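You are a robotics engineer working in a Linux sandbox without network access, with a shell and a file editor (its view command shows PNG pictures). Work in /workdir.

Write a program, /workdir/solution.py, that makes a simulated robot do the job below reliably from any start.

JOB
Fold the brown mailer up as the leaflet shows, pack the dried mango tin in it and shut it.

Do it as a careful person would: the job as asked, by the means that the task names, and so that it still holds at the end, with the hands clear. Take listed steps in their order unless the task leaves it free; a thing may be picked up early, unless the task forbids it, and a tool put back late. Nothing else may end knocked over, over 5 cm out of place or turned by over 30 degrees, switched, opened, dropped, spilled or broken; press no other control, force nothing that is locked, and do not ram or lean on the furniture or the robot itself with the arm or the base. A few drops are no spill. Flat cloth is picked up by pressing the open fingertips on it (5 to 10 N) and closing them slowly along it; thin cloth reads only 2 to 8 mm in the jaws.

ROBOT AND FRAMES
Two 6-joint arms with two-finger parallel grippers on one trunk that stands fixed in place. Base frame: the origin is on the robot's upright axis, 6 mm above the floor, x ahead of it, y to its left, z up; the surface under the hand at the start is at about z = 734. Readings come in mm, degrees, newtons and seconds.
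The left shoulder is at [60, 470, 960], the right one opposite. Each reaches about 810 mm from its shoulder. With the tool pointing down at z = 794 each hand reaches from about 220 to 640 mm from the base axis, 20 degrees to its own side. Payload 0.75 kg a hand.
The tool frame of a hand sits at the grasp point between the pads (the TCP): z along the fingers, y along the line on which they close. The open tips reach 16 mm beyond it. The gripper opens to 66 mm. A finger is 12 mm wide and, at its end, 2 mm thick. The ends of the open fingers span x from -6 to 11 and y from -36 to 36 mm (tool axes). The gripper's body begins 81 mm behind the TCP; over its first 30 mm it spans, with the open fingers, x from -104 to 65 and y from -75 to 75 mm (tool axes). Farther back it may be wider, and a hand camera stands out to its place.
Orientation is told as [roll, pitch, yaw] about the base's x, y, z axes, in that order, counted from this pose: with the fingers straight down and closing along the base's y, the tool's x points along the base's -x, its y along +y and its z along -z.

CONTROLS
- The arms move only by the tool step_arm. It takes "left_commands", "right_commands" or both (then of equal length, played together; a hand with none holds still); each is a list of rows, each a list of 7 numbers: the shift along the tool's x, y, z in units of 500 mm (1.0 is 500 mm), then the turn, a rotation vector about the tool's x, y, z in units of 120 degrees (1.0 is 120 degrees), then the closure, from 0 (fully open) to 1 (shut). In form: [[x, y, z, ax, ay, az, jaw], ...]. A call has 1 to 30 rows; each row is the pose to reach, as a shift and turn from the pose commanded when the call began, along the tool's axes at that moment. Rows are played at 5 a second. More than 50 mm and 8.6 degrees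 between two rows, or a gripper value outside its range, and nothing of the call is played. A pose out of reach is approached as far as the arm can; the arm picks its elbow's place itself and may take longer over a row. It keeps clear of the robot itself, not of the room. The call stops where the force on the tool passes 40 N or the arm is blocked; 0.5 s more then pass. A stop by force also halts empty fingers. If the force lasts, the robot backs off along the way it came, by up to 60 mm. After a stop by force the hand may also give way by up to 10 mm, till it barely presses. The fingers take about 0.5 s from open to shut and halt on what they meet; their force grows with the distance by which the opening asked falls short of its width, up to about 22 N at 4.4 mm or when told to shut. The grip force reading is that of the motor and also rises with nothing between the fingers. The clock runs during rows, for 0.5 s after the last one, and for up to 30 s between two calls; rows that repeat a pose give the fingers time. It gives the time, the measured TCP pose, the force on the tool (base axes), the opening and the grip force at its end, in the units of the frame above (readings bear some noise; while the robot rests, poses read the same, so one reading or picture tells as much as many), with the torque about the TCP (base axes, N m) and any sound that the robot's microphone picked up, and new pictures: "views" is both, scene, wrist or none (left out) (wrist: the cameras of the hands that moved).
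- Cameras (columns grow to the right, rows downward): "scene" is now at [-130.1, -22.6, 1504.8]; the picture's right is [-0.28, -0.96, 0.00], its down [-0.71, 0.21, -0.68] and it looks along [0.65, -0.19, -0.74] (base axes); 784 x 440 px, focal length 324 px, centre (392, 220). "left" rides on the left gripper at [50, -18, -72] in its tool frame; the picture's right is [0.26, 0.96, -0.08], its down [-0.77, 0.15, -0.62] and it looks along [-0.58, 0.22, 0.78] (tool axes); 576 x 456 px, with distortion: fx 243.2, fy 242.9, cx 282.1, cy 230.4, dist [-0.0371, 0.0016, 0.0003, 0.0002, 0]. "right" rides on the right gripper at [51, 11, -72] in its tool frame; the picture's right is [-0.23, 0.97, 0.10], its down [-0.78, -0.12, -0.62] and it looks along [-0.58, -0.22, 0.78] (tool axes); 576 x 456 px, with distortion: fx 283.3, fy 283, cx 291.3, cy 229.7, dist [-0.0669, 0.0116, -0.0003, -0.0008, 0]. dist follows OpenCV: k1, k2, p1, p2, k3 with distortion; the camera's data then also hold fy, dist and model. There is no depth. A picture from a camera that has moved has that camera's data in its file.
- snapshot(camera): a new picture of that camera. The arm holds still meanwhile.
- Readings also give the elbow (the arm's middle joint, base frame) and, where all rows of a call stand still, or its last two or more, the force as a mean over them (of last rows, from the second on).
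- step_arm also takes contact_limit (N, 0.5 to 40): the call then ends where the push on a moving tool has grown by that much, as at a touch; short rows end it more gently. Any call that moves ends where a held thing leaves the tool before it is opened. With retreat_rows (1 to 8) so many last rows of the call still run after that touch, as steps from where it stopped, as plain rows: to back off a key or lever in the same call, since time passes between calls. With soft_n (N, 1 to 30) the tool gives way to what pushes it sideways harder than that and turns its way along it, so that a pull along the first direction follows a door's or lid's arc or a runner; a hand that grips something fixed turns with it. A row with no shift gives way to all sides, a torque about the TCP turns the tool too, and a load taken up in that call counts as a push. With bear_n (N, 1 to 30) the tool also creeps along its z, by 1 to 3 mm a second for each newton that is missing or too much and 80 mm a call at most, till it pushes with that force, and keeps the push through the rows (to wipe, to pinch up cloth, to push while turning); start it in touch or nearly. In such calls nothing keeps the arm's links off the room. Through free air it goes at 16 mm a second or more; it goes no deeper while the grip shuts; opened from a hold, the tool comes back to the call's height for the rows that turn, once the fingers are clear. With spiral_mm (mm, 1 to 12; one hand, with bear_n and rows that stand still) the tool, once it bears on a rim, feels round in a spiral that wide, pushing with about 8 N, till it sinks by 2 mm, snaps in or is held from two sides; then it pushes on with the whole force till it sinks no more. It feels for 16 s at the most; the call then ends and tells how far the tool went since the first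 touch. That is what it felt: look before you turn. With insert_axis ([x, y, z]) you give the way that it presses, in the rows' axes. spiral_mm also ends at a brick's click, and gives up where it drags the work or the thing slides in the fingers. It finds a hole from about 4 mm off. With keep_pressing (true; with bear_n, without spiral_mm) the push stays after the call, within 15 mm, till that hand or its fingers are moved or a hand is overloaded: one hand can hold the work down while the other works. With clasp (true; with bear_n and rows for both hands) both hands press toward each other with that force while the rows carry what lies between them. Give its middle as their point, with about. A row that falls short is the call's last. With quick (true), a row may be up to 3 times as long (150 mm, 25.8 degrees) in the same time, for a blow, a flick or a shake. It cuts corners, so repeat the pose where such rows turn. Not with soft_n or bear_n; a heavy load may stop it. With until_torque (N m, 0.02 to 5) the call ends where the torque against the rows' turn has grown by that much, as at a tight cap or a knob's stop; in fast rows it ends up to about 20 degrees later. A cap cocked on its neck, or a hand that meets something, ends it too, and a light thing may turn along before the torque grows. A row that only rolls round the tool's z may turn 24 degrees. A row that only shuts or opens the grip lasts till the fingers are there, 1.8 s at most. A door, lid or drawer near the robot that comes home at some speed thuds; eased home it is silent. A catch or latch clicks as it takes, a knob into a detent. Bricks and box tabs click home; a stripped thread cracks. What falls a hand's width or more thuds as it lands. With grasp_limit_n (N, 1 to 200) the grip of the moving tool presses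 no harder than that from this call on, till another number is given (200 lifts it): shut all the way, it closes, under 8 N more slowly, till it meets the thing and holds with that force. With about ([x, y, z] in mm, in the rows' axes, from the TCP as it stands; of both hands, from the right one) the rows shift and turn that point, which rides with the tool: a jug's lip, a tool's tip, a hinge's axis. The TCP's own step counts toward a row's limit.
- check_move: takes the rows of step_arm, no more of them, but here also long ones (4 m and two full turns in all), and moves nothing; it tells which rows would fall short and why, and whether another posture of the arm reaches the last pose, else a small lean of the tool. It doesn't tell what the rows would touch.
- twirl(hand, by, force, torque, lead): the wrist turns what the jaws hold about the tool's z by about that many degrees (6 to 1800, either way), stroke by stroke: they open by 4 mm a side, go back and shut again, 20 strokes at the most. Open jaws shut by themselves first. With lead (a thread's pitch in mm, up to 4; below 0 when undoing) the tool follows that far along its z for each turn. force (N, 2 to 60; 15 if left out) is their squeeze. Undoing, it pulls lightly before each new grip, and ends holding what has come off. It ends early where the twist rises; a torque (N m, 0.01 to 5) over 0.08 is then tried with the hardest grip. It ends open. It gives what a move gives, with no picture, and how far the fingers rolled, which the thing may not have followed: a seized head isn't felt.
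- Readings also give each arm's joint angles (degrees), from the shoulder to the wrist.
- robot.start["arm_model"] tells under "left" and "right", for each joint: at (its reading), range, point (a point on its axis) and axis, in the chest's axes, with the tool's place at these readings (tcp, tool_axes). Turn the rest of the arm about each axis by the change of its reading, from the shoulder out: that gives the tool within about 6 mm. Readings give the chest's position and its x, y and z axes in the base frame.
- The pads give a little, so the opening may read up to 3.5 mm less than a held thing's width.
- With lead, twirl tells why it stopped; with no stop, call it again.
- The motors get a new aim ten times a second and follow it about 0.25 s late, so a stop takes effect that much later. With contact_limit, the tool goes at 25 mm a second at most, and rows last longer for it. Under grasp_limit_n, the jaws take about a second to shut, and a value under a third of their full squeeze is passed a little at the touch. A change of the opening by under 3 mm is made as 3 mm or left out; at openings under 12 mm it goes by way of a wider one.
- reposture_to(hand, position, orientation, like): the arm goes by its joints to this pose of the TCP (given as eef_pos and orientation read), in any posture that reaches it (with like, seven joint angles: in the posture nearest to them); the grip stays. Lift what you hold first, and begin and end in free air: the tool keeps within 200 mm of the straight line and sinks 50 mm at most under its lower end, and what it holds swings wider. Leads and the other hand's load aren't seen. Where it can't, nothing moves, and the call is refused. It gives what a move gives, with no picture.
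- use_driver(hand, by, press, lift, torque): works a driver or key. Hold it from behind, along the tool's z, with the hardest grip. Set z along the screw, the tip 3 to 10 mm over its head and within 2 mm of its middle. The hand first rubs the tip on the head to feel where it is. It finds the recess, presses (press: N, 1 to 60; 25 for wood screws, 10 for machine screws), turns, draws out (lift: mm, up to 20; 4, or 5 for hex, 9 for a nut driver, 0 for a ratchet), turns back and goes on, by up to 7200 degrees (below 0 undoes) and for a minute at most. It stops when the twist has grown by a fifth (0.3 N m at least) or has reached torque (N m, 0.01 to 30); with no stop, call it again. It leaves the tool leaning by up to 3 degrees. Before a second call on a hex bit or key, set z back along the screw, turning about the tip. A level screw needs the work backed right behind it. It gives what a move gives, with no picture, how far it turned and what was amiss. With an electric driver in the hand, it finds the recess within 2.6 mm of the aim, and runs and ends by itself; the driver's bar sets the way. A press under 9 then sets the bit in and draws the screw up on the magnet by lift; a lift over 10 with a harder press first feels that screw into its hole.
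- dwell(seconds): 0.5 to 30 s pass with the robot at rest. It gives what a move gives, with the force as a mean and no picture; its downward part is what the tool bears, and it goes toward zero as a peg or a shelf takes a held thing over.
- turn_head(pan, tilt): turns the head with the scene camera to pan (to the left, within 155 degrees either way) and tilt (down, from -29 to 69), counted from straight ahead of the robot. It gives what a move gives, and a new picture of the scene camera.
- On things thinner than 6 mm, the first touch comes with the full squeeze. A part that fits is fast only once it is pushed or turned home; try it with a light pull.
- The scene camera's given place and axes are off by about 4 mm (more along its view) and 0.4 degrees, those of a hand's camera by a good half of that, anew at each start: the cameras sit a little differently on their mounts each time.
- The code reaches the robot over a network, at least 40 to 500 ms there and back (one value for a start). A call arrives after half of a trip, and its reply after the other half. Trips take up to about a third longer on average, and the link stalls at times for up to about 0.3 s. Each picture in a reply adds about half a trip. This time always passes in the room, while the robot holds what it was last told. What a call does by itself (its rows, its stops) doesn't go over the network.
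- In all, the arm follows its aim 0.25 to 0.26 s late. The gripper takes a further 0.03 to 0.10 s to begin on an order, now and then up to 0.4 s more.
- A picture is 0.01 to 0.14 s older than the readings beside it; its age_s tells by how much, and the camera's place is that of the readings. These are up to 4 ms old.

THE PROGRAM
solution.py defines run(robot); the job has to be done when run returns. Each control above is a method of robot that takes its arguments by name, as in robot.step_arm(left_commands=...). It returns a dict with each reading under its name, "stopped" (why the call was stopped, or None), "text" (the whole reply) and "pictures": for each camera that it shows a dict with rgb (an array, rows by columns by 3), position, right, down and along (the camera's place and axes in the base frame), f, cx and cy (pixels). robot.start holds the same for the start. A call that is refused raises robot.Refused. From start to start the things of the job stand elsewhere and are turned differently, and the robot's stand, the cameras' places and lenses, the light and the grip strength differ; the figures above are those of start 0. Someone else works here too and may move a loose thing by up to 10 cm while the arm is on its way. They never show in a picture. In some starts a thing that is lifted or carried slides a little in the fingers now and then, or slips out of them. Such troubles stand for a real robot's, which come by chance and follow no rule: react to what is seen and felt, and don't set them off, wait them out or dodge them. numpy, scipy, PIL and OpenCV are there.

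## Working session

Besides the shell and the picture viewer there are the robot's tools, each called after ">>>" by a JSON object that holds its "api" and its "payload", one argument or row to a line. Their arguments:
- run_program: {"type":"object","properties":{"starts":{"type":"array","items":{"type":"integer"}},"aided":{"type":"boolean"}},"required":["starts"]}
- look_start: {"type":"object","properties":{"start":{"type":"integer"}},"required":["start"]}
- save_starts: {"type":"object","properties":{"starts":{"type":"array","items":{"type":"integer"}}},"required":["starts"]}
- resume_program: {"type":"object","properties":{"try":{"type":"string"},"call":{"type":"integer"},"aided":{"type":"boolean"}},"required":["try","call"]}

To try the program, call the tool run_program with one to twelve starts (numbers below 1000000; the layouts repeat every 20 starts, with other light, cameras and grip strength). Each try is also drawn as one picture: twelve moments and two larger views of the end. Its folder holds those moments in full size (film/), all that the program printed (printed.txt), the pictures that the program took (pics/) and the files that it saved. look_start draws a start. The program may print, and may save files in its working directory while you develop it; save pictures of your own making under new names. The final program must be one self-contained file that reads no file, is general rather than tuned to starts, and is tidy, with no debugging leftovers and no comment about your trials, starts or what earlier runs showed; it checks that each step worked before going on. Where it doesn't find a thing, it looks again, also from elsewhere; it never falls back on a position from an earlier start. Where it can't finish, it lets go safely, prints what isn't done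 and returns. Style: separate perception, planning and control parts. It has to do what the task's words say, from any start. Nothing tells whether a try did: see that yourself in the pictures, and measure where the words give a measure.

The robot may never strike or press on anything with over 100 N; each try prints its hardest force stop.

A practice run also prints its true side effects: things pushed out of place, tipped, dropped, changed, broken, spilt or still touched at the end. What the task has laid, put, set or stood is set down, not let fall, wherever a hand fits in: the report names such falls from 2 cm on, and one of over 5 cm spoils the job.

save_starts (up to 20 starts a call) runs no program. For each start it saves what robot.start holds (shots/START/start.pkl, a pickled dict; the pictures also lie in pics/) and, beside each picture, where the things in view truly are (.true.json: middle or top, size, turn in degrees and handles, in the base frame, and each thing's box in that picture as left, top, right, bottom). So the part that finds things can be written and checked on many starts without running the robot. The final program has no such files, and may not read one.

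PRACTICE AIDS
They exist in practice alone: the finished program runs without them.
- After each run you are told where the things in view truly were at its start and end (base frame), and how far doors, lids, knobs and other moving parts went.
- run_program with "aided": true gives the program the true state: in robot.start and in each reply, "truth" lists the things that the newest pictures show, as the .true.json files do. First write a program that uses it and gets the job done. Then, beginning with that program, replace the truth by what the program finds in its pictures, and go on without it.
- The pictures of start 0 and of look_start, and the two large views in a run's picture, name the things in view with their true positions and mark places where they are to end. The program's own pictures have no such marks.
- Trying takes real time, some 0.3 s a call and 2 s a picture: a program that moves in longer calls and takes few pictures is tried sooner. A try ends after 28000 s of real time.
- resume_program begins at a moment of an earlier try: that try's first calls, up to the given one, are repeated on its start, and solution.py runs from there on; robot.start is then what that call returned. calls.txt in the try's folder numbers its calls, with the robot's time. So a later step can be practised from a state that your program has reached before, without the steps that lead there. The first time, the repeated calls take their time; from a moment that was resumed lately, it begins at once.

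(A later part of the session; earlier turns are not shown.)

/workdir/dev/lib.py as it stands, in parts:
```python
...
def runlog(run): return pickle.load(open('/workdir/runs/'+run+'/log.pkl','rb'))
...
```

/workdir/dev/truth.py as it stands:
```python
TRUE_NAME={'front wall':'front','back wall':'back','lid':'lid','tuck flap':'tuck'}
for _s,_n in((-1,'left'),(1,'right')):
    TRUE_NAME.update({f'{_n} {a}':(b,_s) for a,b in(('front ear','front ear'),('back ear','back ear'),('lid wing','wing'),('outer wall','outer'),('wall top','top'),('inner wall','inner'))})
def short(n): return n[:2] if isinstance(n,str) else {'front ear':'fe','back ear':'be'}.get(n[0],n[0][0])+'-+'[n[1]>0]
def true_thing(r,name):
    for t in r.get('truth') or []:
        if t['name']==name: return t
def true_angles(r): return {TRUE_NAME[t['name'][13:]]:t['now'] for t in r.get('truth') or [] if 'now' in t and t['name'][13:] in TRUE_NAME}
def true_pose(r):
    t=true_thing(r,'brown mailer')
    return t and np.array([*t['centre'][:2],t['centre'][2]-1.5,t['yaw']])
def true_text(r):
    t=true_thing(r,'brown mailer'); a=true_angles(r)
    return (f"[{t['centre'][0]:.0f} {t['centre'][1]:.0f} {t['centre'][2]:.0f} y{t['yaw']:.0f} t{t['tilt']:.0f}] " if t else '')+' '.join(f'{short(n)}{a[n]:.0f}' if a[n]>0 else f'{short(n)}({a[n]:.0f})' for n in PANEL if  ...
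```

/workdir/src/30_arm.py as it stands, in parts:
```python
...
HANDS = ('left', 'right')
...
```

>>> {"api": "run_program", "payload": {
  "starts": [17,77],
  "aided": true
}}

```text
start 17: the program ran to its end; ended at 188 s after 66 calls; force stops 3, the hardest at 40 N; side effects: none; picture: runs/111_start17/film.png
truly, at the start (base frame, mm): brown mailer middle [270.0, 326.0, 742.0], turned -120.0 degrees; dried mango tin middle [234.0, -58.0, 758.0], turned -24.0 degrees; brown mailer inside top [273.0, 324.0, 743.0], turned -120.0 degrees; brown mailer left front ear middle [255.0, 464.0, 742.0], turned to -0.0 degrees (shut 90.0, open 0.0); brown mailer front wall middle [198.0, 367.0, 742.0], turned to 0.0 degrees (shut 90.0, open 0.0); brown mailer left outer wall middle [328.0, 428.0, 742.0], turned to -0.0 degrees (shut 90.0, open 0.0); brown mailer left wall top middle [343.0, 454.0, 742.0], turned to 0.0 degrees (shut 90.0, open 0.0); brown mailer left inner wall middle [358.0, 479.0, 742.0], turned to 0.0 degrees (shut 90.0, open 0.0); brown mailer left back ear middle [396.0, 382.0, 742.0], turned to 0.0 degrees (shut 90.0, open 0.0); brown mailer back wall middle [342.0, 284.0, 742.0], turned to -0.0 degrees (shut 90.0, open 0.0); brown mailer right outer wall middle [211.0, 224.0, 742.0], turned to -0.0 degrees (shut 90.0, open 0.0); oregano jar middle [160.0, -742.0, 774.0], turned -96.0 degrees; brown mailer right inner wall middle [181.0, 173.0, 742.0], turned to 0.0 degrees (shut 90.0, open 0.0); brown mailer right back ear middle [284.0, 188.0, 742.0], turned to 0.0 degrees (shut 90.0, open 0.0); brown mailer left lid wing middle [462.0, 328.0, 742.0], turned to 0.0 degrees (shut 90.0, open 0.0); brown mailer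 lid middle [412.0, 244.0, 742.0], turned to -0.0 degrees (shut 90.0, open 0.0)
truly, at the end (base frame, mm): brown mailer middle [270.0, 326.0, 742.0], turned -120.0 degrees; dried mango tin middle [235.0, -49.0, 760.0], turned -16.0 degrees; brown mailer inside top [273.0, 324.0, 743.0], turned -120.0 degrees; brown mailer left outer wall middle [328.0, 428.0, 742.0], turned to -0.0 degrees (shut 90.0, open 0.0); brown mailer left wall top middle [343.0, 454.0, 742.0], turned to 0.0 degrees (shut 90.0, open 0.0); brown mailer left front ear middle [255.0, 464.0, 742.0], turned to -0.0 degrees (shut 90.0, open 0.0); brown mailer left inner wall middle [358.0, 479.0, 742.0], turned to 0.0 degrees (shut 90.0, open 0.0); brown mailer front wall middle [198.0, 367.0, 742.0], turned to 0.0 degrees (shut 90.0, open 0.0); brown mailer left back ear middle [396.0, 382.0, 742.0], turned to 0.0 degrees (shut 90.0, open 0.0); brown mailer back wall middle [342.0, 284.0, 742.0], turned to -0.0 degrees (shut 90.0, open 0.0); brown mailer right lid wing middle [363.0, 158.0, 742.0], turned to 0.0 degrees (shut 90.0, open 0.0); brown mailer right back ear middle [284.0, 188.0, 742.0], turned to 0.0 degrees (shut 90.0, open 0.0); brown mailer left lid wing middle [462.0, 328.0, 742.0], turned to 0.0 degrees (shut 90.0, open 0.0); brown mailer right inner wall middle [181.0, 173.0, 742.0], turned to 0.0 degrees (shut 90.0, open 0.0); brown mailer right outer wall middle [211.0, 224.0, 742.0], turned to -0.0 degrees (shut 90.0, open 0.0); brown mailer lid middle [412.0, 244.0, 742.0], turned to -0.0 degrees (shut 90.0, open 0.0)
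truly, parts that move: brown mailer left front ear turns from 90 (shut) to 0 (open) degrees: -0 at the start, -0 to -0 on the way, -0 at the end; brown mailer front wall turns from 90 (shut) to 0 (open) degrees: 0 at the start, 0 to 0 on the way, 0 at the end; brown mailer left outer wall turns from 90 (shut) to 0 (open) degrees: -0 at the start, -0 to -0 on the way, -0 at the end; brown mailer left wall top turns from 90 (shut) to 0 (open) degrees: 0 at the start, 0 to 0 on the way, 0 at the end; brown mailer left inner wall turns from 90 (shut) to 0 (open) degrees: 0 at the start, 0 to 0 on the way, 0 at the end; brown mailer left back ear turns from 90 (shut) to 0 (open) degrees: 0 at the start, 0 to 0 on the way, 0 at the end; brown mailer back wall turns from 90 (shut) to 0 (open) degrees: -0 at the start, -0 to -0 on the way, -0 at the end; brown mailer right outer wall turns from 90 (shut) to 0 (open) degrees: -0 at the start, -0 to -0 on the way, -0 at the end

start 77: the program ran to its end; ended at 66 s after 26 calls; force stops 0; side effects: none; picture: runs/111_start77/film.png
truly, at the start (base frame, mm): brown mailer middle [270.0, 326.0, 741.0], turned -120.0 degrees; dried mango tin middle [235.0, -58.0, 756.0], turned -24.0 degrees; brown mailer inside top [273.0, 324.0, 742.0], turned -120.0 degrees; brown mailer left front ear middle [255.0, 464.0, 741.0], turned to -0.0 degrees (shut 90.0, open 0.0); brown mailer front wall middle [198.0, 367.0, 741.0], turned to 0.0 degrees (shut 90.0, open 0.0); brown mailer left outer wall middle [328.0, 428.0, 741.0], turned to -0.0 degrees (shut 90.0, open 0.0); brown mailer left wall top middle [343.0, 454.0, 741.0], turned to 0.0 degrees (shut 90.0, open 0.0); brown mailer left inner wall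 middle [358.0, 479.0, 741.0], turned to 0.0 degrees (shut 90.0, open 0.0); brown mailer left back ear middle [396.0, 382.0, 741.0], turned to 0.0 degrees (shut 90.0, open 0.0); brown mailer back wall middle [342.0, 284.0, 741.0], turned to -0.0 degrees (shut 90.0, open 0.0); brown mailer right outer wall middle [211.0, 224.0, 741.0], turned to -0.0 degrees (shut 90.0, open 0.0); oregano jar middle [160.0, -742.0, 773.0], turned -96.0 degrees; brown mailer right inner wall middle [181.0, 173.0, 741.0], turned to 0.0 degrees (shut 90.0, open 0.0); brown mailer right back ear middle [284.0, 188.0, 741.0], turned to 0.0 degrees (shut 90.0, open 0.0); brown mailer left lid wing middle [462.0, 328.0, 741.0], turned to 0.0 degrees (shut 90.0, open 0.0); brown mailer lid middle [412.0, 244.0, 741.0], turned to -0.0 degrees (shut 90.0, open 0.0)
truly, at the end (base frame, mm): brown mailer middle [270.0, 326.0, 741.0], turned -120.0 degrees; dried mango tin middle [526.0, 512.0, 756.0], turned 44.0 degrees; brown mailer inside top [273.0, 324.0, 742.0], turned -120.0 degrees; brown mailer left outer wall middle [328.0, 428.0, 741.0], turned to -0.0 degrees (shut 90.0, open 0.0); brown mailer left wall top middle [343.0, 454.0, 741.0], turned to 0.0 degrees (shut 90.0, open 0.0); brown mailer left front ear middle [255.0, 464.0, 741.0], turned to -0.0 degrees (shut 90.0, open 0.0); brown mailer left inner wall middle [358.0, 479.0, 741.0], turned to 0.0 degrees (shut 90.0, open 0.0); brown mailer front wall middle [198.0, 367.0, 741.0], turned to 0.0 degrees (shut 90.0, open 0.0); brown mailer left back ear middle [396.0, 382.0, 741.0], turned to 0.0 degrees (shut 90.0, open 0.0); brown mailer back wall middle [342.0, 284.0, 741.0], turned to -0.0 degrees (shut 90.0, open 0.0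); brown mailer right lid wing middle [363.0, 158.0, 741.0], turned to 0.0 degrees (shut 90.0, open 0.0); brown mailer right back ear middle [284.0, 188.0, 741.0], turned to 0.0 degrees (shut 90.0, open 0.0); brown mailer left lid wing middle [462.0, 328.0, 741.0], turned to 0.0 degrees (shut 90.0, open 0.0); brown mailer right inner wall middle [181.0, 173.0, 741.0], turned to 0.0 degrees (shut 90.0, open 0.0); brown mailer right outer wall middle [211.0, 224.0, 741.0], turned to -0.0 degrees (shut 90.0, open 0.0); brown mailer lid middle [412.0, 244.0, 741.0], turned to -0.0 degrees (shut 90.0, open 0.0)
truly, parts that move: brown mailer left front ear turns from 90 (shut) to 0 (open) degrees: -0 at the start, -0 to -0 on the way, -0 at the end; brown mailer front wall turns from 90 (shut) to 0 (open) degrees: 0 at the start, 0 to 0 on the way, 0 at the end; brown mailer left outer wall turns from 90 (shut) to 0 (open) degrees: -0 at the start, -0 to -0 on the way, -0 at the end; brown mailer left wall top turns from 90 (shut) to 0 (open) degrees: 0 at the start, 0 to 0 on the way, 0 at the end; brown mailer left inner wall turns from 90 (shut) to 0 (open) degrees: 0 at the start, 0 to 0 on the way, 0 at the end; brown mailer left back ear turns from 90 (shut) to 0 (open) degrees: 0 at the start, 0 to 0 on the way, 0 at the end; brown mailer back wall turns from 90 (shut) to 0 (open) degrees: -0 at the start, -0 to -0 on the way, -0 at the end; brown mailer right outer wall turns from 90 (shut) to 0 (open) degrees: -0 at the start, -0 to -0 on the way, -0 at the end
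```

```bash
cd /workdir && cat > /tmp/a.py <<'E'
exec(open('/workdir/dev/lib.py').read())
for run in sorted(os.listdir('runs'))[-2:]:
  L=runlog(run); print(run)
  for n in list(L)[:30]:
    r=L[n]; t=true_thing(r,'dried mango tin')
    for h in HANDS:
      if r[h+'_width']<60: print(n,h,t and (np.round(t['centre']),round(t['yaw']),t['tilt']),r[h+'_width'],r[h+'_eef_pos'],r[h+'_wrist_force'],r['stopped'] and r['stopped'][:60])
E
python3 /tmp/a.py
```

```text
111_start17
11 left (array([234., -58., 758.]), -24, 1) 53.3 [232.5, -56.7, 766.2] [2.8, -4.6, 4.2] None
12 left (array([234., -58., 758.]), -24, 1) 53.5 [232.8, -57.0, 765.9] [-11.7, 14.6, 8.0] None
13 left (array([234., -58., 758.]), -24, 1) 53.8 [232.8, -56.5, 765.1] [-4.3, -20.7, -2.4] None
14 left (array([234., -58., 758.]), -24, 1) 55.0 [240.3, -60.3, 762.0] [-15.4, 9.7, 9.4] None
15 left (array([234., -48., 758.]), -16, 1) 54.5 [238.6, -49.4, 761.1] [-0.7, -32.1, -12.1] None
16 left (array([234., -51., 758.]), -19, 1) 56.4 [249.0, -56.3, 760.9] [-21.5, 23.7, 9.3] None
17 left (array([234., -53., 759.]), -20, 2) 55.7 [246.8, -56.6, 766.0] [-8.0, 17.7, 4.5] stopped in row 6 (left hand): the force on the tool passed i
111_start77
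11 left (array([234., -58., 756.]), -24, 0) 53.3 [231.2, -56.0, 764.2] [0.5, -0.4, 4.6] None
12 left (array([235., -61., 756.]), -27, 0) 53.3 [231.7, -58.9, 764.2] [-14.3, 16.5, 7.9] None
13 left (array([235., -56., 756.]), -23, 0) 53.3 [232.2, -54.7, 764.2] [-6.5, -10.9, 2.3] None
14 left (array([235., -68., 756.]), -33, 0) 53.3 [233.4, -66.5, 764.0] [-19.6, 13.4, 11.0] None
15 left (array([236., -44., 756.]), -11, 0) 53.3 [233.8, -43.2, 763.5] [-7.9, -12.1, 0.1] None
16 left (array([238., -67., 756.]), -32, 0) 53.3 [237.0, -66.3, 763.6] [-19.2, 10.9, 8.3] None
17 left (array([237., -42., 756.]), -10, 0) 53.3 [236.3, -42.1, 763.6] [-7.9, -12.0, 0.6] None
18 left (array([299., -47., 757.]), -29, 1) 53.3 [297.6, -46.2, 763.6] [-6.0, 10.4, 6.9] None
19 left (array([469., 392., 773.]), 28, 1) 53.3 [469.0, 391.3, 778.4] [-5.7, 0.0, 0.8] None
20 left (array([526., 512., 770.]), 44, 1) 53.3 [526.3, 511.0, 775.4] [-7.4, -0.2, -0.2] None
21 left (array([525., 512., 756.]), 44, 0) 53.3 [525.6, 511.4, 760.8] [-7.9, -0.7, 16.5] None
```

```bash
cd /workdir && wc -l src/*.py && cat src/10_base.py src/20_mailer.py src/30_arm.py
```

```text
    74 src/10_base.py
   155 src/20_mailer.py
    92 src/30_arm.py
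   314 src/40_belief.py
   251 src/45_find.py
    67 src/47_eyes.py
   272 src/50_plan.py
   312 src/55_choose.py
   183 src/60_control.py
   501 src/70_job.py
    12 src/80_run.py
  2233 total
"""Fold the mailer, pack the tin and shut the lid.  Units: mm, degrees, newtons.

Parts: models (mailer, arm), perception, planning, control, and the job itself.
"""
import re
from collections import Counter, namedtuple
from contextlib import suppress
from copy import copy
from functools import lru_cache, partial
from itertools import product

import cv2
import numpy as np
from scipy.spatial.transform import Rotation

X, Y, Z = np.eye(3)
RAD = np.pi / 180
norm = np.linalg.norm


def sin(angle):
    return np.sin(np.radians(angle))


def cos(angle):
    return np.cos(np.radians(angle))


def atan2(y, x):
    return np.degrees(np.arctan2(y, x))


def acos(value):
    return np.degrees(np.arccos(np.clip(value, -1, 1)))


def wrap(angle, period=360):
    return (angle + period / 2) % period - period / 2


def unit(vector):
    return vector / np.maximum(norm(vector, axis=-1, keepdims=True), 1e-9)


def dot(a, b):
    return (a * b).sum(-1)


def turn(vector):
    """Rotation matrices of rotation vectors."""
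    vector = np.asarray(vector, float)
    return Rotation.from_rotvec(vector.reshape(-1, 3) * RAD).as_matrix().reshape(vector.shape + (3,))


def about(axis, angle):
    return turn(np.multiply.outer(angle, axis))


def turn_between(first, second):
    return Rotation.from_matrix(second @ first.T).as_rotvec() / RAD


def apply(matrix, vector):
    return (matrix @ np.asarray(vector, float)[..., None])[..., 0]


def grid(*axes):
    return np.stack(np.meshgrid(*axes, indexing='ij'), -1).reshape(-1, len(axes)).astype(float)


class Setback(Exception):
    """A step did not go as planned; it may be tried again."""


# ======================================================================================
# Model of the mailer.  Its frame: origin on the table under the middle of the floor,
# u along the front wall, v toward the lid.  Side -1 is at negative u, side +1 opposite.
# ======================================================================================
CARD = 3.0
Panel = namedtuple('Panel', 'parent pivot out outline')


def rectangle(u0, u1, v0, v1):
    return [(u0, v0), (u1, v0), (u1, v1), (u0, v1)]


def mirrored(outline, su=1, sv=1):
    return [(su * u, sv * v) for u, v in outline[::su * sv]]


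def cut_pattern():
    """The panels of the flat blank, each with its crease and its outline, parents first."""
    notch = [(0.1, -100), (5.5, -101.5), (9.5, -105.5), (11, -111.3), (87.4, -111.3), (87.4, -56.5)]
    tuck = [(75, 219), (74.6, 246), (72.6, 253.7), (68.7, 259.3), (63, 263.2), (54.5, 266.3)]
    ear = [(87.4, 59.6), (135.5, 59.6), (139.5, 64), (139.5, 93), (113, 106.5), (87.4, 108.5)]
    wing = [(79.5, 113), (89, 116), (99, 123.5), (107, 132.5), (114.5, 143.5), (123, 159), (123, 197),
            (79.5, 213)]
    inner = [(202, 18.7), (205, 21.2), (205, 39), (202, 41.4), (202, 51.3), (150.7, 54.2)]
    rows = [('floor', None, 0, Y, rectangle(-90.7, 90.7, -56.5, 56.5)),
            ('front', 'floor', 56.5, -Y, notch + mirrored(notch, -1)),
            ('back', 'floor', 56.5, Y, rectangle(-87.4, 87.4, 56.5, 109.5)),
            ('lid', 'back', 109.5, Y, rectangle(-79.5, 79.5, 109.5, 219)),
            ('tuck', 'lid', 219, Y, tuck + mirrored(tuck, -1))]
    for s in (-1, 1):
        rows += [(('front ear', s), 'front', 87.4, s * X, mirrored(ear, s, -1)),
                 (('back ear', s), 'back', 87.4, s * X, mirrored(ear, s)),
                 (('wing', s), 'lid', 79.5, s * X, mirrored(wing, s)),
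                 (('outer', s), 'floor', 90.7, s * X, mirrored(rectangle(90.7, 143.8, -57.8, 57.8), s)),
                 (('top', s), ('outer', s), 143.8, s * X, mirrored(rectangle(143.8, 150.7, -53.9, 53.9), s)),
                 (('inner', s), ('top', s), 150.7, s * X, mirrored(mirrored(inner, 1, -1) + inner, s))]
    index = {row[0]: k for k, row in enumerate(rows)}
    return index, [Panel(index.get(parent), out * reach + Z * CARD / 2, out, np.array(outline, float))
                   for _, parent, reach, out, outline in rows]


PANEL, PANELS = cut_pattern()
N_MAILER = 3 + len(PANELS)
SLOTS = [np.array(mirrored(rectangle(81.2, 85.8, 18.2, 42), su, sv)[::-1]) for su in (-1, 1) for sv in (-1, 1)]
SHEET_ORIGIN, SHEET_SCALE = np.array([-220, -130]), 4


def draw_sheet():
    sheet = np.full((420 * SHEET_SCALE, 440 * SHEET_SCALE), 255, np.uint8)
    for k, outline in [(k, panel.outline) for k, panel in enumerate(PANELS)] + [(255, slot) for slot in SLOTS]:
        cv2.fillPoly(sheet, [np.int32(np.round((outline - SHEET_ORIGIN) * SHEET_SCALE))], k)
    return sheet


SHEET = draw_sheet()


def panel_at(points):
    """Which panel lies at these places of the flat blank (255: none)."""
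    cell = np.clip((points[..., :2] - SHEET_ORIGIN) * SHEET_SCALE + .5, 0, np.array(SHEET.shape[::-1]) - 1)
    return SHEET[cell[..., 1].astype(int), cell[..., 0].astype(int)]


def sample_edges(spacing=5):
    """Points along all outlines: their panel, their place on the blank and their outward normal."""
    rows = []
    for k, outline in [(k, panel.outline) for k, panel in enumerate(PANELS)] + [(0, slot) for slot in SLOTS]:
        for a, b in zip(outline, np.roll(outline, -1, 0)):
            count, (du, dv) = int(norm(b - a) / spacing), unit(b - a)
            rows += [(k, *(a + (b - a) * (i + .5) / count), CARD / 2, dv, -du, 0) for i in range(count)]
    rows = np.array(rows)
    return rows[:, 0].astype(int), rows[:, 1:4], rows[:, 4:]


def sample_faces(spacing=12):
    points = grid(np.arange(-198, 199, spacing), np.arange(-106, 265, spacing), [CARD / 2])
    points = points[panel_at(points) < 255]
    return panel_at(points).astype(int), points


def lineage():
    """[i, k] tells whether the crease of panel k moves panel i."""
    moved = np.eye(len(PANELS), dtype=bool)
    for k, panel in enumerate(PANELS[1:], 1):
        moved[k] |= moved[panel.parent]
    return moved


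EDGE_PANEL, EDGE_POINT, EDGE_NORMAL = sample_edges()
FACE_PANEL, FACE_POINT = sample_faces()
MOVED_BY = lineage()
PIVOTS = np.array([panel.pivot for panel in PANELS])
AXES = np.cross([panel.out for panel in PANELS], Z)


def crease(name):
    """Where a crease's angle is kept in a mailer's state."""
    return 3 + PANEL[name]


class Mailer:
    """The mailer in one state: x, y, table height, yaw, then the angles of all creases."""

    def __init__(self, state):
        self.state = state = np.array(state[:N_MAILER], float)
        self.origin, self.yaw, self.place = state[:3], state[3], state[[0, 1, 3]]
        bends = turn(AXES * state[3:, None])
        self.R, self.t = np.empty_like(bends), np.empty_like(PIVOTS)
        self.R[0], self.t[0] = about(Z, self.yaw), self.origin
        for k, panel in enumerate(PANELS[1:], 1):
            self.R[k] = self.R[panel.parent] @ bends[k]
            self.t[k] = self.t[panel.parent] + (self.R[panel.parent] - self.R[k]) @ panel.pivot
        self.axes = self.R[0]

    def __getitem__(self, name):
        return self.state[crease(name)]

    def bent(self, angles):
        state = self.state.copy()
        for name, angle in angles.items():
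            state[crease(name)] = angle
        return Mailer(state)

    def placed(self, x, y, yaw):
        return Mailer(np.r_[x, y, self.state[2], yaw, self.state[4:]])

    def unplaced(self):
        return Mailer(np.r_[0, 0, 0, 0, self.state[4:]])

    def locate(self, panels, points):
        """Where places of the flat blank are now."""
        return apply(self.R[panels], points) + self.t[panels]

    def world(self, points):
        return np.asarray(points, float) @ self.axes.T + self.origin

    def local(self, points):
        return (points - self.origin) @ self.axes

    def surface(self):
        return np.vstack([self.locate(FACE_PANEL, FACE_POINT), self.locate(EDGE_PANEL, EDGE_POINT)[::2]])

    def cast(self, eye, rays):
        """The distance and the panel of the first card that each ray meets."""
        starts = np.einsum('kji,kj->ki', self.R, eye - self.t)[:, None]
        ways = rays @ self.R
        depth = (CARD / 2 - starts[..., 2]) / np.where(abs(ways[..., 2]) < 1e-6, 1e-6, ways[..., 2])
        hit = panel_at(starts + depth[..., None] * ways) == np.arange(len(PANELS))[:, None]
        depth = np.where(hit & (depth > 0), depth, np.inf)
        return depth.min(0), depth.argmin(0)


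FLAT = Mailer(np.zeros(N_MAILER))


# ======================================================================================
# Model of the arms
# ======================================================================================
HANDS = ('left', 'right')
OTHER = {'left': 'right', 'right': 'left'}
SIDE = {'left': 1, 'right': -1}
SHOULDER = {hand: np.array([60.1, 470 * SIDE[hand], 959.9]) for hand in HANDS}
UPPER_ARM, FOREARM, HAND_LENGTH = np.array([60., 0, 300]), 300., 199.7
JOINT_LOW, JOINT_HIGH = np.array([-175, -104, 2, -175, -105, -175]), np.array([175, 70, 178, 175, 126, 175])
TIP = np.array([3.4, 0, 16.5])
OPEN = 66.
DECK_EDGE = 181.
DECK = np.array([[[-300, -600, 772], [DECK_EDGE, 600, 836]]])

Pose = namedtuple('Pose', 'p R gap push', defaults=(0., np.zeros(3)))
Pose.__doc__ = 'A hand: the point between its fingertips, its axes, its opening, the force it exerts.'


class Chain:
    """The links of one arm at the joint angles q."""

    def __init__(self, hand, q):
        s = -SIDE[hand]
        steps = turn([s * q[0] * Z, q[1] * Y, q[2] * Y, s * q[3] * Z, q[4] * Y, s * q[5] * Z])
        frames = [steps[0]]
        for step in steps[1:]:
            frames.append(frames[-1] @ step)
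        self.upper, self.fore, self.R = frames[1], frames[2], frames[5]
        self.elbow = SHOULDER[hand] + self.upper @ UPPER_ARM
        self.wrist = self.elbow + self.fore[:, 2] * FOREARM
        self.tcp = self.wrist + self.R[:, 2] * HAND_LENGTH
        self.tip = self.tcp + self.R @ TIP
        self.axes = apply(np.array(frames), [s * Z, Y, Y, s * Z, Y, s * Z])
        joints = np.array([SHOULDER[hand]] * 2 + [self.elbow] + [self.wrist] * 3)
        self.levers = np.cross(self.axes, self.tip - joints)


def solve_joints(hand, tip, R):
    """Joint angles for fingertip poses, and how far each is from the end of the arm's reach."""
    s, upper, crank = -SIDE[hand], norm(UPPER_ARM), atan2(UPPER_ARM[0], UPPER_ARM[2])
    wrist = tip - R @ (TIP + Z * HAND_LENGTH) - SHOULDER[hand]
    span = norm(wrist, axis=-1)
    waist, slope = atan2(wrist[..., 1], wrist[..., 0]), acos(wrist[..., 2] / span)
    near = acos((upper ** 2 + span ** 2 - FOREARM ** 2) / (2 * upper * span))
    far = acos((FOREARM ** 2 + span ** 2 - upper ** 2) / (2 * FOREARM * span))
    W = np.swapaxes(about(Z, waist) @ about(Y, slope + far), -1, -2) @ R
    q = [s * waist, slope - near - crank, near + far + crank, s * atan2(W[..., 1, 2], W[..., 0, 2]),
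         acos(W[..., 2, 2]), s * atan2(W[..., 2, 1], -W[..., 2, 0])]
    return np.stack(q, -1), upper + FOREARM - span


def flipped_wrist(q):
    return wrap(q * [1, 1, 1, 1, -1, 1] + [0, 0, 0, 180, 0, 180])


@lru_cache(maxsize=512)
def hand_boxes(hand, gap):
    """Boxes round a hand, as low and high corners from its fingertips: fingers first, camera last."""
    slices = [(-8, 8, 9, -16, 0), (-15, 12, 16, -32, -16), (-22, 18, 22, -50, -32), (-30, 26, 25, -96, -50)]
    boxes = [[(x0, min(s * gap / 2, s * (gap / 2 + thick)), z0), (x1, max(s * gap / 2, s * (gap / 2 + thick)), z1)]
             for x0, x1, thick, z0, z1 in slices for s in (-1, 1)]
    eye = -15 * SIDE[hand]
    boxes += [[(-26, -76, -128), (24, 76, -94)], [(-44, -22, -165), (22, 22, -96)],
              [(-32, -32, -250), (30, 32, -160)], [(-108, -23, -158), (-44, 23, -102)],
              [(24, eye - 20, -118), (66, eye + 20, -82)]]
    return np.array(boxes, float)


@lru_cache(maxsize=512)
def hand_points(hand, gap):
    """Points on the outside of a hand, from its fingertips: 32 on the fingers, then the body."""
    rings = [(-5, 5, 2, 0), (-13, 10, 11, -22), (-21, 17, 22, -47), (-30, 26, 25, -73)]
    fingers = [(x, s * (gap / 2 + y), z)
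               for x0, x1, thick, z in rings for s in (-1, 1) for x in (x0, x1) for y in (0, thick)]
    body = [grid(*(np.linspace(a, b, int((b - a) / 30) + 2) for a, b in zip(*box)))
            for box in hand_boxes(hand, gap)[8:]]
    return np.vstack([fingers] + body)


def box_distance(points, boxes):
    """The distance from each point to the nearest box; below zero inside."""
    beyond = np.maximum(boxes[:, 0] - points[..., None, :], points[..., None, :] - boxes[:, 1])
    return (norm(np.maximum(beyond, 0), axis=-1) + np.minimum(beyond.max(-1), 0)).min(-1)


def box_hides(eye, points, boxes):
    """Whether any box lies between the eye and each point."""
    way = (points - eye)[:, None, None] + 1e-9
    cuts = (boxes - eye) / way
    return (np.maximum(cuts.min(2).max(-1), 0) < np.minimum(cuts.max(2).min(-1), 1)).any(1)
```

```bash
cd /workdir && cat src/40_belief.py
```

```text
# ======================================================================================
# Perception: one Gaussian belief over the mailer and the errors of arms and cameras
# ======================================================================================
FIELD_NODES = grid([220, 400, 580], [-100, 80, 260, 440], [740, 920, 1100])
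N_TOOL = 15 + 3 * len(FIELD_NODES) + 6


def error_basis(hand, q):
    """How the true fingertip pose differs from the read one: a known part, and a matrix for the unknowns."""
    chain = Chain(hand, q)
    by_joint = np.hstack([chain.levers * RAD, chain.axes]).T
    shift = np.eye(6)[:, :3]
    by_stand = np.hstack([np.cross(np.eye(3), chain.tip - SHOULDER[hand]) * RAD, np.eye(3)]).T
    by_length = shift @ np.stack([chain.upper[:, 2], chain.fore[:, 2], chain.R[:, 2]], 1)
    field = unit(np.exp(-(norm(chain.tip * [1, SIDE[hand], 1] - FIELD_NODES, axis=1) / 200) ** 2))
    basis = np.hstack([by_joint * [.4, .15, .15, 1.6, 1.6, 2.5], by_stand * .15, by_length * 2, shift * 3,
                       np.kron(shift, field) * 2.8, np.diag([.9, .9, .9, .3, .3, .3])])
    wrist_load = -np.cross(chain.axes[4], chain.R @ [-.059, 0, .76])[2]
    return -.45 * wrist_load * by_joint[:, 4], basis


class Belief:
    def __init__(self):
        sizes = [('mailer', N_MAILER), ('scene', 6)] + [(hand, N_TOOL) for hand in HANDS]
        sizes += [((hand, 'mount'), 6) for hand in HANDS]
        ends = np.cumsum([size for _, size in sizes])
        self.part = {name: np.arange(end - size, end) for (name, size), end in zip(sizes, ends)}
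        self.x, self.P = np.zeros(ends[-1]), np.eye(ends[-1])
        self.last_tip = {hand: np.zeros(3) for hand in HANDS}
        self.site = self.tin = self.tin_at_tray = None

    @property
    def mailer(self):
        return Mailer(self.x)

    def twin(self):
        other = copy(self)
        other.x, other.P = self.x.copy(), self.P.copy()
        return other

    def reset(self, index, value, spread):
        self.x[index] = value
        self.P[index, :] = self.P[:, index] = 0
        self.P[index, index] = np.square(spread)

    def expect(self, angles, spread):
        """These creases have been worked on and should now stand about so."""
        self.reset([crease(name) for name in angles], list(angles.values()), spread)

    def loosen(self, shift, yaw, bend=0):
        """The mailer may have slid by about this much, and creases that are bent may have given."""
        spreads = np.r_[shift, shift, 0, yaw, bend * np.clip(abs(self.x[4:N_MAILER]) / 10, .1, 1)]
        self.P[:N_MAILER, :N_MAILER] += np.diag(spreads ** 2)

    def arm_error(self, hand, q):
        known, basis = error_basis(hand, q)
        return known + basis @ self.x[self.part[hand]]

    def true_pose(self, hand, q):
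        chain, error = Chain(hand, q), self.arm_error(hand, q)
        return chain.tip + error[:3], turn(error[3:]) @ chain.R

    def arrive(self, hand, q):
        """The part of an arm's error that holds only nearby fades as the hand travels."""
        tip, local = Chain(hand, q).tip, self.part[hand][-6:]
        kept = .9 * np.exp(-.5 * (norm(tip - self.last_tip[hand]) / 60) ** 2)
        self.last_tip[hand] = tip
        self.x[local] *= kept
        self.P[local, :] *= kept
        self.P[:, local] *= kept
        self.P[local, local] += 1 - kept ** 2

    def camera_error(self, name, position, q):
        """The shift and turn of a camera as a known part plus a matrix times x, and the point of turning."""
        matrix = np.zeros((6, len(self.x)))
        if name == 'scene':
            matrix[:, self.part[name]] = np.diag([5, 5, 5, .45, .45, .45])
            return np.zeros(6), matrix, position
        chain = Chain(name, q)
        known, matrix[:, self.part[name]] = error_basis(name, q)
        lever = np.cross(chain.R.T, chain.tip - position).T * RAD
        matrix[:, self.part[name, 'mount']] = np.block([[chain.R * 2.6, lever * .25], [0 * chain.R, chain.R * .25]])
        return known, matrix, chain.tip

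    def absorb(self, H, information, pull):
        """Take in a measurement of H @ x, given by its information matrix and the pull of its residuals."""
        PH = self.P @ H.T
        gain = PH @ np.linalg.inv(np.eye(len(H)) + information @ H @ PH)
        self.x += gain @ pull
        self.P -= gain @ information @ PH.T
        self.P = (self.P + self.P.T) / 2

    def touch(self, hand, q, height):
        """The fingertips are known to be this high over the table."""
        self.arrive(hand, q)
        H = np.zeros((1, len(self.x)))
        H[0, 2], H[0, self.part[hand]] = -1, error_basis(hand, q)[1][2]
        miss = height - (self.true_pose(hand, q)[0][2] - self.x[2])
        self.absorb(H, np.eye(1), np.array([miss]))


def sample(image, pixels):
    pixels = np.clip(pixels, -9, 9999).astype(np.float32).reshape((-1,) + pixels.shape[-2:])
    return cv2.remap(image, pixels[..., 0], pixels[..., 1], cv2.INTER_LINEAR, borderMode=cv2.BORDER_REPLICATE)


def slopes(image, blur):
    image = cv2.GaussianBlur(image, (0, 0), blur)
    return np.dstack([cv2.Sobel(image, -1, 1, 0), cv2.Sobel(image, -1, 0, 1)]) / 8


class View:
    """One picture, its camera as the belief corrects it, and what of the robot may be in the way."""

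    def __init__(self, name, reply, belief):
        self.name, self.data = name, reply['pictures'][name]
        self.rgb = self.data['rgb'].astype(np.float32)
        self.size = np.array(self.rgb.shape[1::-1])
        self.white = np.percentile(self.rgb[::4, ::4, :2].mean(2), 97)
        self.logs = logs = np.log(self.rgb + .15 * self.white)
        self.fields = {}
        self.redness, self.lightness = logs[..., 0] - logs[..., 1], logs[..., :2].mean(2)
        joints = {hand: read_joints(reply, hand) for hand in HANDS}
        self.known, self.matrix, self.pivot = belief.camera_error(name, np.array(self.data['position']),
                                                                  joints.get(name))
        self.correct(self.known + self.matrix @ belief.x)
        self.solids = [(np.zeros(3), np.eye(3), DECK)]
        if belief.tin is not None:
            self.solids.append((np.r_[belief.tin[:2], belief.x[2]], about(Z, belief.tin[2]), TIN_BOX))
        for hand, q in joints.items():
            boxes, chain = hand_boxes(hand, reply[hand + '_width']), Chain(hand, q)
            boxes = boxes[:8] + [[-2], [2]] if hand == name else boxes + [[-4], [4]]
            self.solids.append((*belief.true_pose(hand, q), boxes))
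            if hand != name:
                self.solids.append((chain.elbow, chain.fore, np.array([[[-35, -45, -30], [35, 45, 300]]])))

    def correct(self, error):
        R = turn(error[3:])
        self.eye = self.pivot + R @ (self.data['position'] - self.pivot) + error[:3]
        self.axes = R @ np.stack([self.data[key] for key in ('right', 'down', 'along')], 1)

    def project(self, points):
        data, local = self.data, (points - self.eye) @ self.axes
        depth = np.maximum(local[..., 2], .5 * norm(local[..., :2], axis=-1) + 1e-6)
        x, y = local[..., 0] / depth, local[..., 1] / depth
        k1, k2, p1, p2, k3 = data.get('dist', np.zeros(5))
        r = x * x + y * y
        swell = 1 + r * (k1 + r * (k2 + r * k3)) + 2 * (p1 * y + p2 * x)
        return np.stack([(x * swell + p2 * r) * data['f'] + data['cx'],
                         (y * swell + p1 * r) * data.get('fy', data['f']) + data['cy']], -1)

    def inside(self, pixels):
        return ((pixels > 3) & (pixels < self.size - 4)).all(-1)

    def sees(self, points):
        seen = self.inside(self.project(points))
        for p, R, boxes in self.solids:
            seen[seen] = ~box_hides((self.eye - p) @ R, (points[seen] - p) @ R, boxes)
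        return seen

    def edge_strength(self, pixels, normals, rim, blur, contrast=1):
        """0 to 1: a fall in redness across the mailer's rim, a change in lightness across its other edges."""
        if blur not in self.fields:
            self.fields[blur] = np.dstack([slopes(self.redness, blur) / -.10, slopes(self.lightness, blur) / .15])
            self.fields[blur] *= 2.5 * np.hypot(blur, 1)
        field = sample(self.fields[blur], pixels).reshape(pixels.shape[:-1] + (4,))
        slope = np.where(rim[..., None], field[..., :2], field[..., 2:])
        across = dot(slope, normals)
        across = np.where(rim, np.maximum(across, 0), abs(across))
        return np.tanh(across / contrast) * (across ** 2 / (dot(slope, slope) + 1e-6)) ** 2 * self.inside(pixels)


class Edges:
    """The edges of the mailer that one view should show."""

    def __init__(self, view, mailer, chosen=slice(None)):
        panels = EDGE_PANEL[chosen]
        points, faces = mailer.locate(panels, EDGE_POINT[chosen]), mailer.R[panels][:, :, 2]
        outward = apply(mailer.R[panels], EDGE_NORMAL[chosen])
        along, rays = np.cross(faces, outward), unit(points - view.eye)
        aside = unit(np.cross(along, rays))
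        aside *= np.sign(dot(aside, outward))[:, None]
        points = points + faces * np.sign(dot(faces, aside))[:, None] * CARD / 2
        seen = view.sees(points) & (abs(dot(along, rays)) < .95)
        panels, points, along, aside, faces = (part[seen] for part in (panels, points, along, aside, faces))
        distance = norm(points - view.eye, axis=1)
        pixel = distance[:, None] / view.data['f']
        near, behind = mailer.cast(view.eye, unit(points + aside * .5 - view.eye))
        far, _ = mailer.cast(view.eye, unit(points + aside * (1.5 + 2 * pixel) - view.eye))
        rim = np.isinf(near) & np.isinf(far)
        step = np.isfinite(near) & (near > distance - 5) & (abs(dot(mailer.R[behind][:, :, 2], faces)) < .9)
        keep = rim | step
        self.panels, self.points, self.rim = panels[keep], points[keep], rim[keep]
        self.pixels = view.project(self.points)
        flow = view.project(self.points[:, None] + np.eye(3)) - self.pixels[:, None]
        self.normals = unit(np.einsum('ni,nij->nj', along[keep], flow))[:, ::-1] * [1, -1]
        self.normals *= np.sign(dot(self.normals, np.einsum('ni,nij->nj', aside[keep], flow)))[:, None]
        self.gain = apply(flow, self.normals)

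    def jacobian(self, view, mailer):
        """How far each edge moves across itself, in pixels, with the mailer's state and the camera's error."""
        every = np.arange(len(PANELS))
        axes, pivots = apply(mailer.R, AXES), mailer.locate(every, PIVOTS)
        axes[0] = Z
        bends = dot(np.cross(axes, self.points[:, None] - pivots), self.gain[:, None]) * MOVED_BY[self.panels]
        return (np.hstack([self.gain, bends * RAD]),
                -np.hstack([self.gain, np.cross(self.points - view.pivot, self.gain) * RAD]))

    def search(self, view, reach):
        """For each edge, where across it the picture's three best edges within reach lie, and their strength."""
        steps = np.arange(-reach.max() - 1, reach.max() + 1.1, .5 if reach.max() < 9 else 1)
        pixels = self.pixels[:, None] + steps[:, None] * self.normals[:, None]
        strength = view.edge_strength(pixels, self.normals[:, None], self.rim[:, None], 1.)
        a, b, c = strength[:, :-2], strength[:, 1:-1], strength[:, 2:]
        places = steps[1:-1] + (steps[1] - steps[0]) * np.clip(.5 * (a - c) / np.minimum(a - 2 * b + c, -1e-9), -1, 1)
        peaks = b * ((b >= a) & (b > c) & (b > .3) & (abs(places) <= reach[:, None]))
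        best = np.argsort(-peaks, 1)[:, :3]
        return np.take_along_axis(places, best, 1), np.take_along_axis(peaks, best, 1)


class Fit:
    """Brings the mailer's state and the cameras' errors into line with the pictures of one moment."""

    def __init__(self, belief, views, angles):
        self.belief, self.views = belief.twin(), views
        self.H = np.vstack([np.eye(len(belief.x))[:N_MAILER]] + [view.matrix for view in views])
        self.suppose(angles, 6)
        self.y = self.prior.copy()
        self.information, self.quality = np.zeros_like(self.spread), 0.

    def suppose(self, angles, spread):
        belief = self.belief
        belief.expect(angles, spread)
        self.prior = self.H @ belief.x + np.concatenate([np.zeros(N_MAILER)] + [view.known for view in self.views])
        self.spread = self.H @ belief.P @ self.H.T

    def arrange(self):
        for view, error in zip(self.views, self.y[N_MAILER:].reshape(-1, 6)):
            view.correct(error)
        return Mailer(self.y)

    def slide(self, shifts, yaws, blur):
        """Move the mailer to the best of a grid of places."""
        mailer, moves = self.arrange(), grid(shifts, shifts, [0])
        scores = np.zeros((len(yaws), len(moves)))
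        for view, (k, yaw) in product(self.views, enumerate(yaws)):
            edges = Edges(view, mailer.placed(*mailer.origin[:2], mailer.yaw + yaw), slice(None, None, 2))
            rim = edges.rim
            if rim.any():
                pixels = view.project(edges.points[rim] + moves[:, None])
                width = max(1., round(blur * np.median(norm(edges.gain[rim], axis=1))))
                scores[k] += (view.edge_strength(pixels, edges.normals[rim], rim[rim], width) - .15).sum(1)
        k, i = np.unravel_index(scores.argmax(), scores.shape)
        self.y[:4] += np.r_[moves[i], yaws[k]]
        return scores[k, i]

    def score(self, mailer):
        """Edges that the pictures show count for this state of the mailer, and those they lack against it."""
        total = 0.
        for view in self.views:
            edges = Edges(view, mailer)
            if len(edges.points):
                strength = edges.search(view, 1 + norm(edges.gain, axis=1))[1][:, 0]
                total += (strength - np.where(edges.rim, .45, .3)).sum()
        return total

    def scan(self, name):
        """Move a crease to another angle if the pictures clearly prefer that; the top of a side wall has two."""
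        names = [('top', name[1]), ('inner', name[1])] if name[0] in ('top', 'inner') else [name]
        mailer, angles = self.arrange(), np.arange(-40 if PANELS[PANEL[name]].parent else 0, 115, 2.)
        scores = [self.score(mailer.bent(dict.fromkeys(names, angle))) for angle in angles]
        best = angles[np.argmax(scores)]
        better = max(scores) > self.score(mailer) + 8
        if better:
            self.y[[crease(name) for name in names]] = best
            self.suppose(dict.fromkeys(names, best), 3)
            self.refine((.5, .2, 0, 0))
        return better

    def refine(self, scales=(1, .6, .35, .2, .1, 0, 0)):
        stiffness = np.linalg.inv(self.spread)
        for scale in scales:
            mailer, parts = self.arrange(), []
            for k, view in enumerate(self.views):
                edges = Edges(view, mailer)
                if len(edges.points):
                    J = np.zeros((len(edges.points), len(self.y)))
                    J[:, :N_MAILER], J[:, N_MAILER + 6 * k:N_MAILER + 6 * k + 6] = edges.jacobian(view, mailer)
                    noise = np.hypot(.4, np.where(edges.rim, .4, 1.) * norm(edges.gain, axis=1))
                    slack = scale * np.minimum(np.sqrt(dot(J @ self.spread, J)), 16)
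                    parts.append((J, noise, slack, edges.rim, *edges.search(view, 2.5 * (slack + noise) + 1)))
            if not parts:
                return
            J, noise, slack, rim, places, strength = (np.concatenate(part) for part in zip(*parts))
            step, rows = np.zeros(len(self.y)), np.arange(len(J))
            for narrowing in (1.5, 1, .7, .5, .4):
                width = 1.5 * noise + narrowing * slack
                fitness = strength / (1 + ((places - (J @ step)[:, None]) / width[:, None]) ** 2) ** 2
                pick = fitness.argmax(1)
                weight = fitness[rows, pick] * np.where(rim, .25, .1) / (noise ** 2 + (.1 * slack) ** 2)
                self.information = (J.T * weight) @ J
                step = np.linalg.solve(self.information + stiffness,
                                       (J.T * weight) @ places[rows, pick] - stiffness @ (self.y - self.prior))
            self.y += step
        found = fitness[rows, pick] > .12
        self.quality = found[rim].sum() / (rim.sum() + 5)
        self.arrange()

    def commit(self, belief):
        pull = (self.information + np.linalg.inv(self.spread)) @ (self.y - self.prior)
        belief.x, belief.P = self.belief.x, self.belief.P
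        belief.absorb(self.H, self.information, pull)
```

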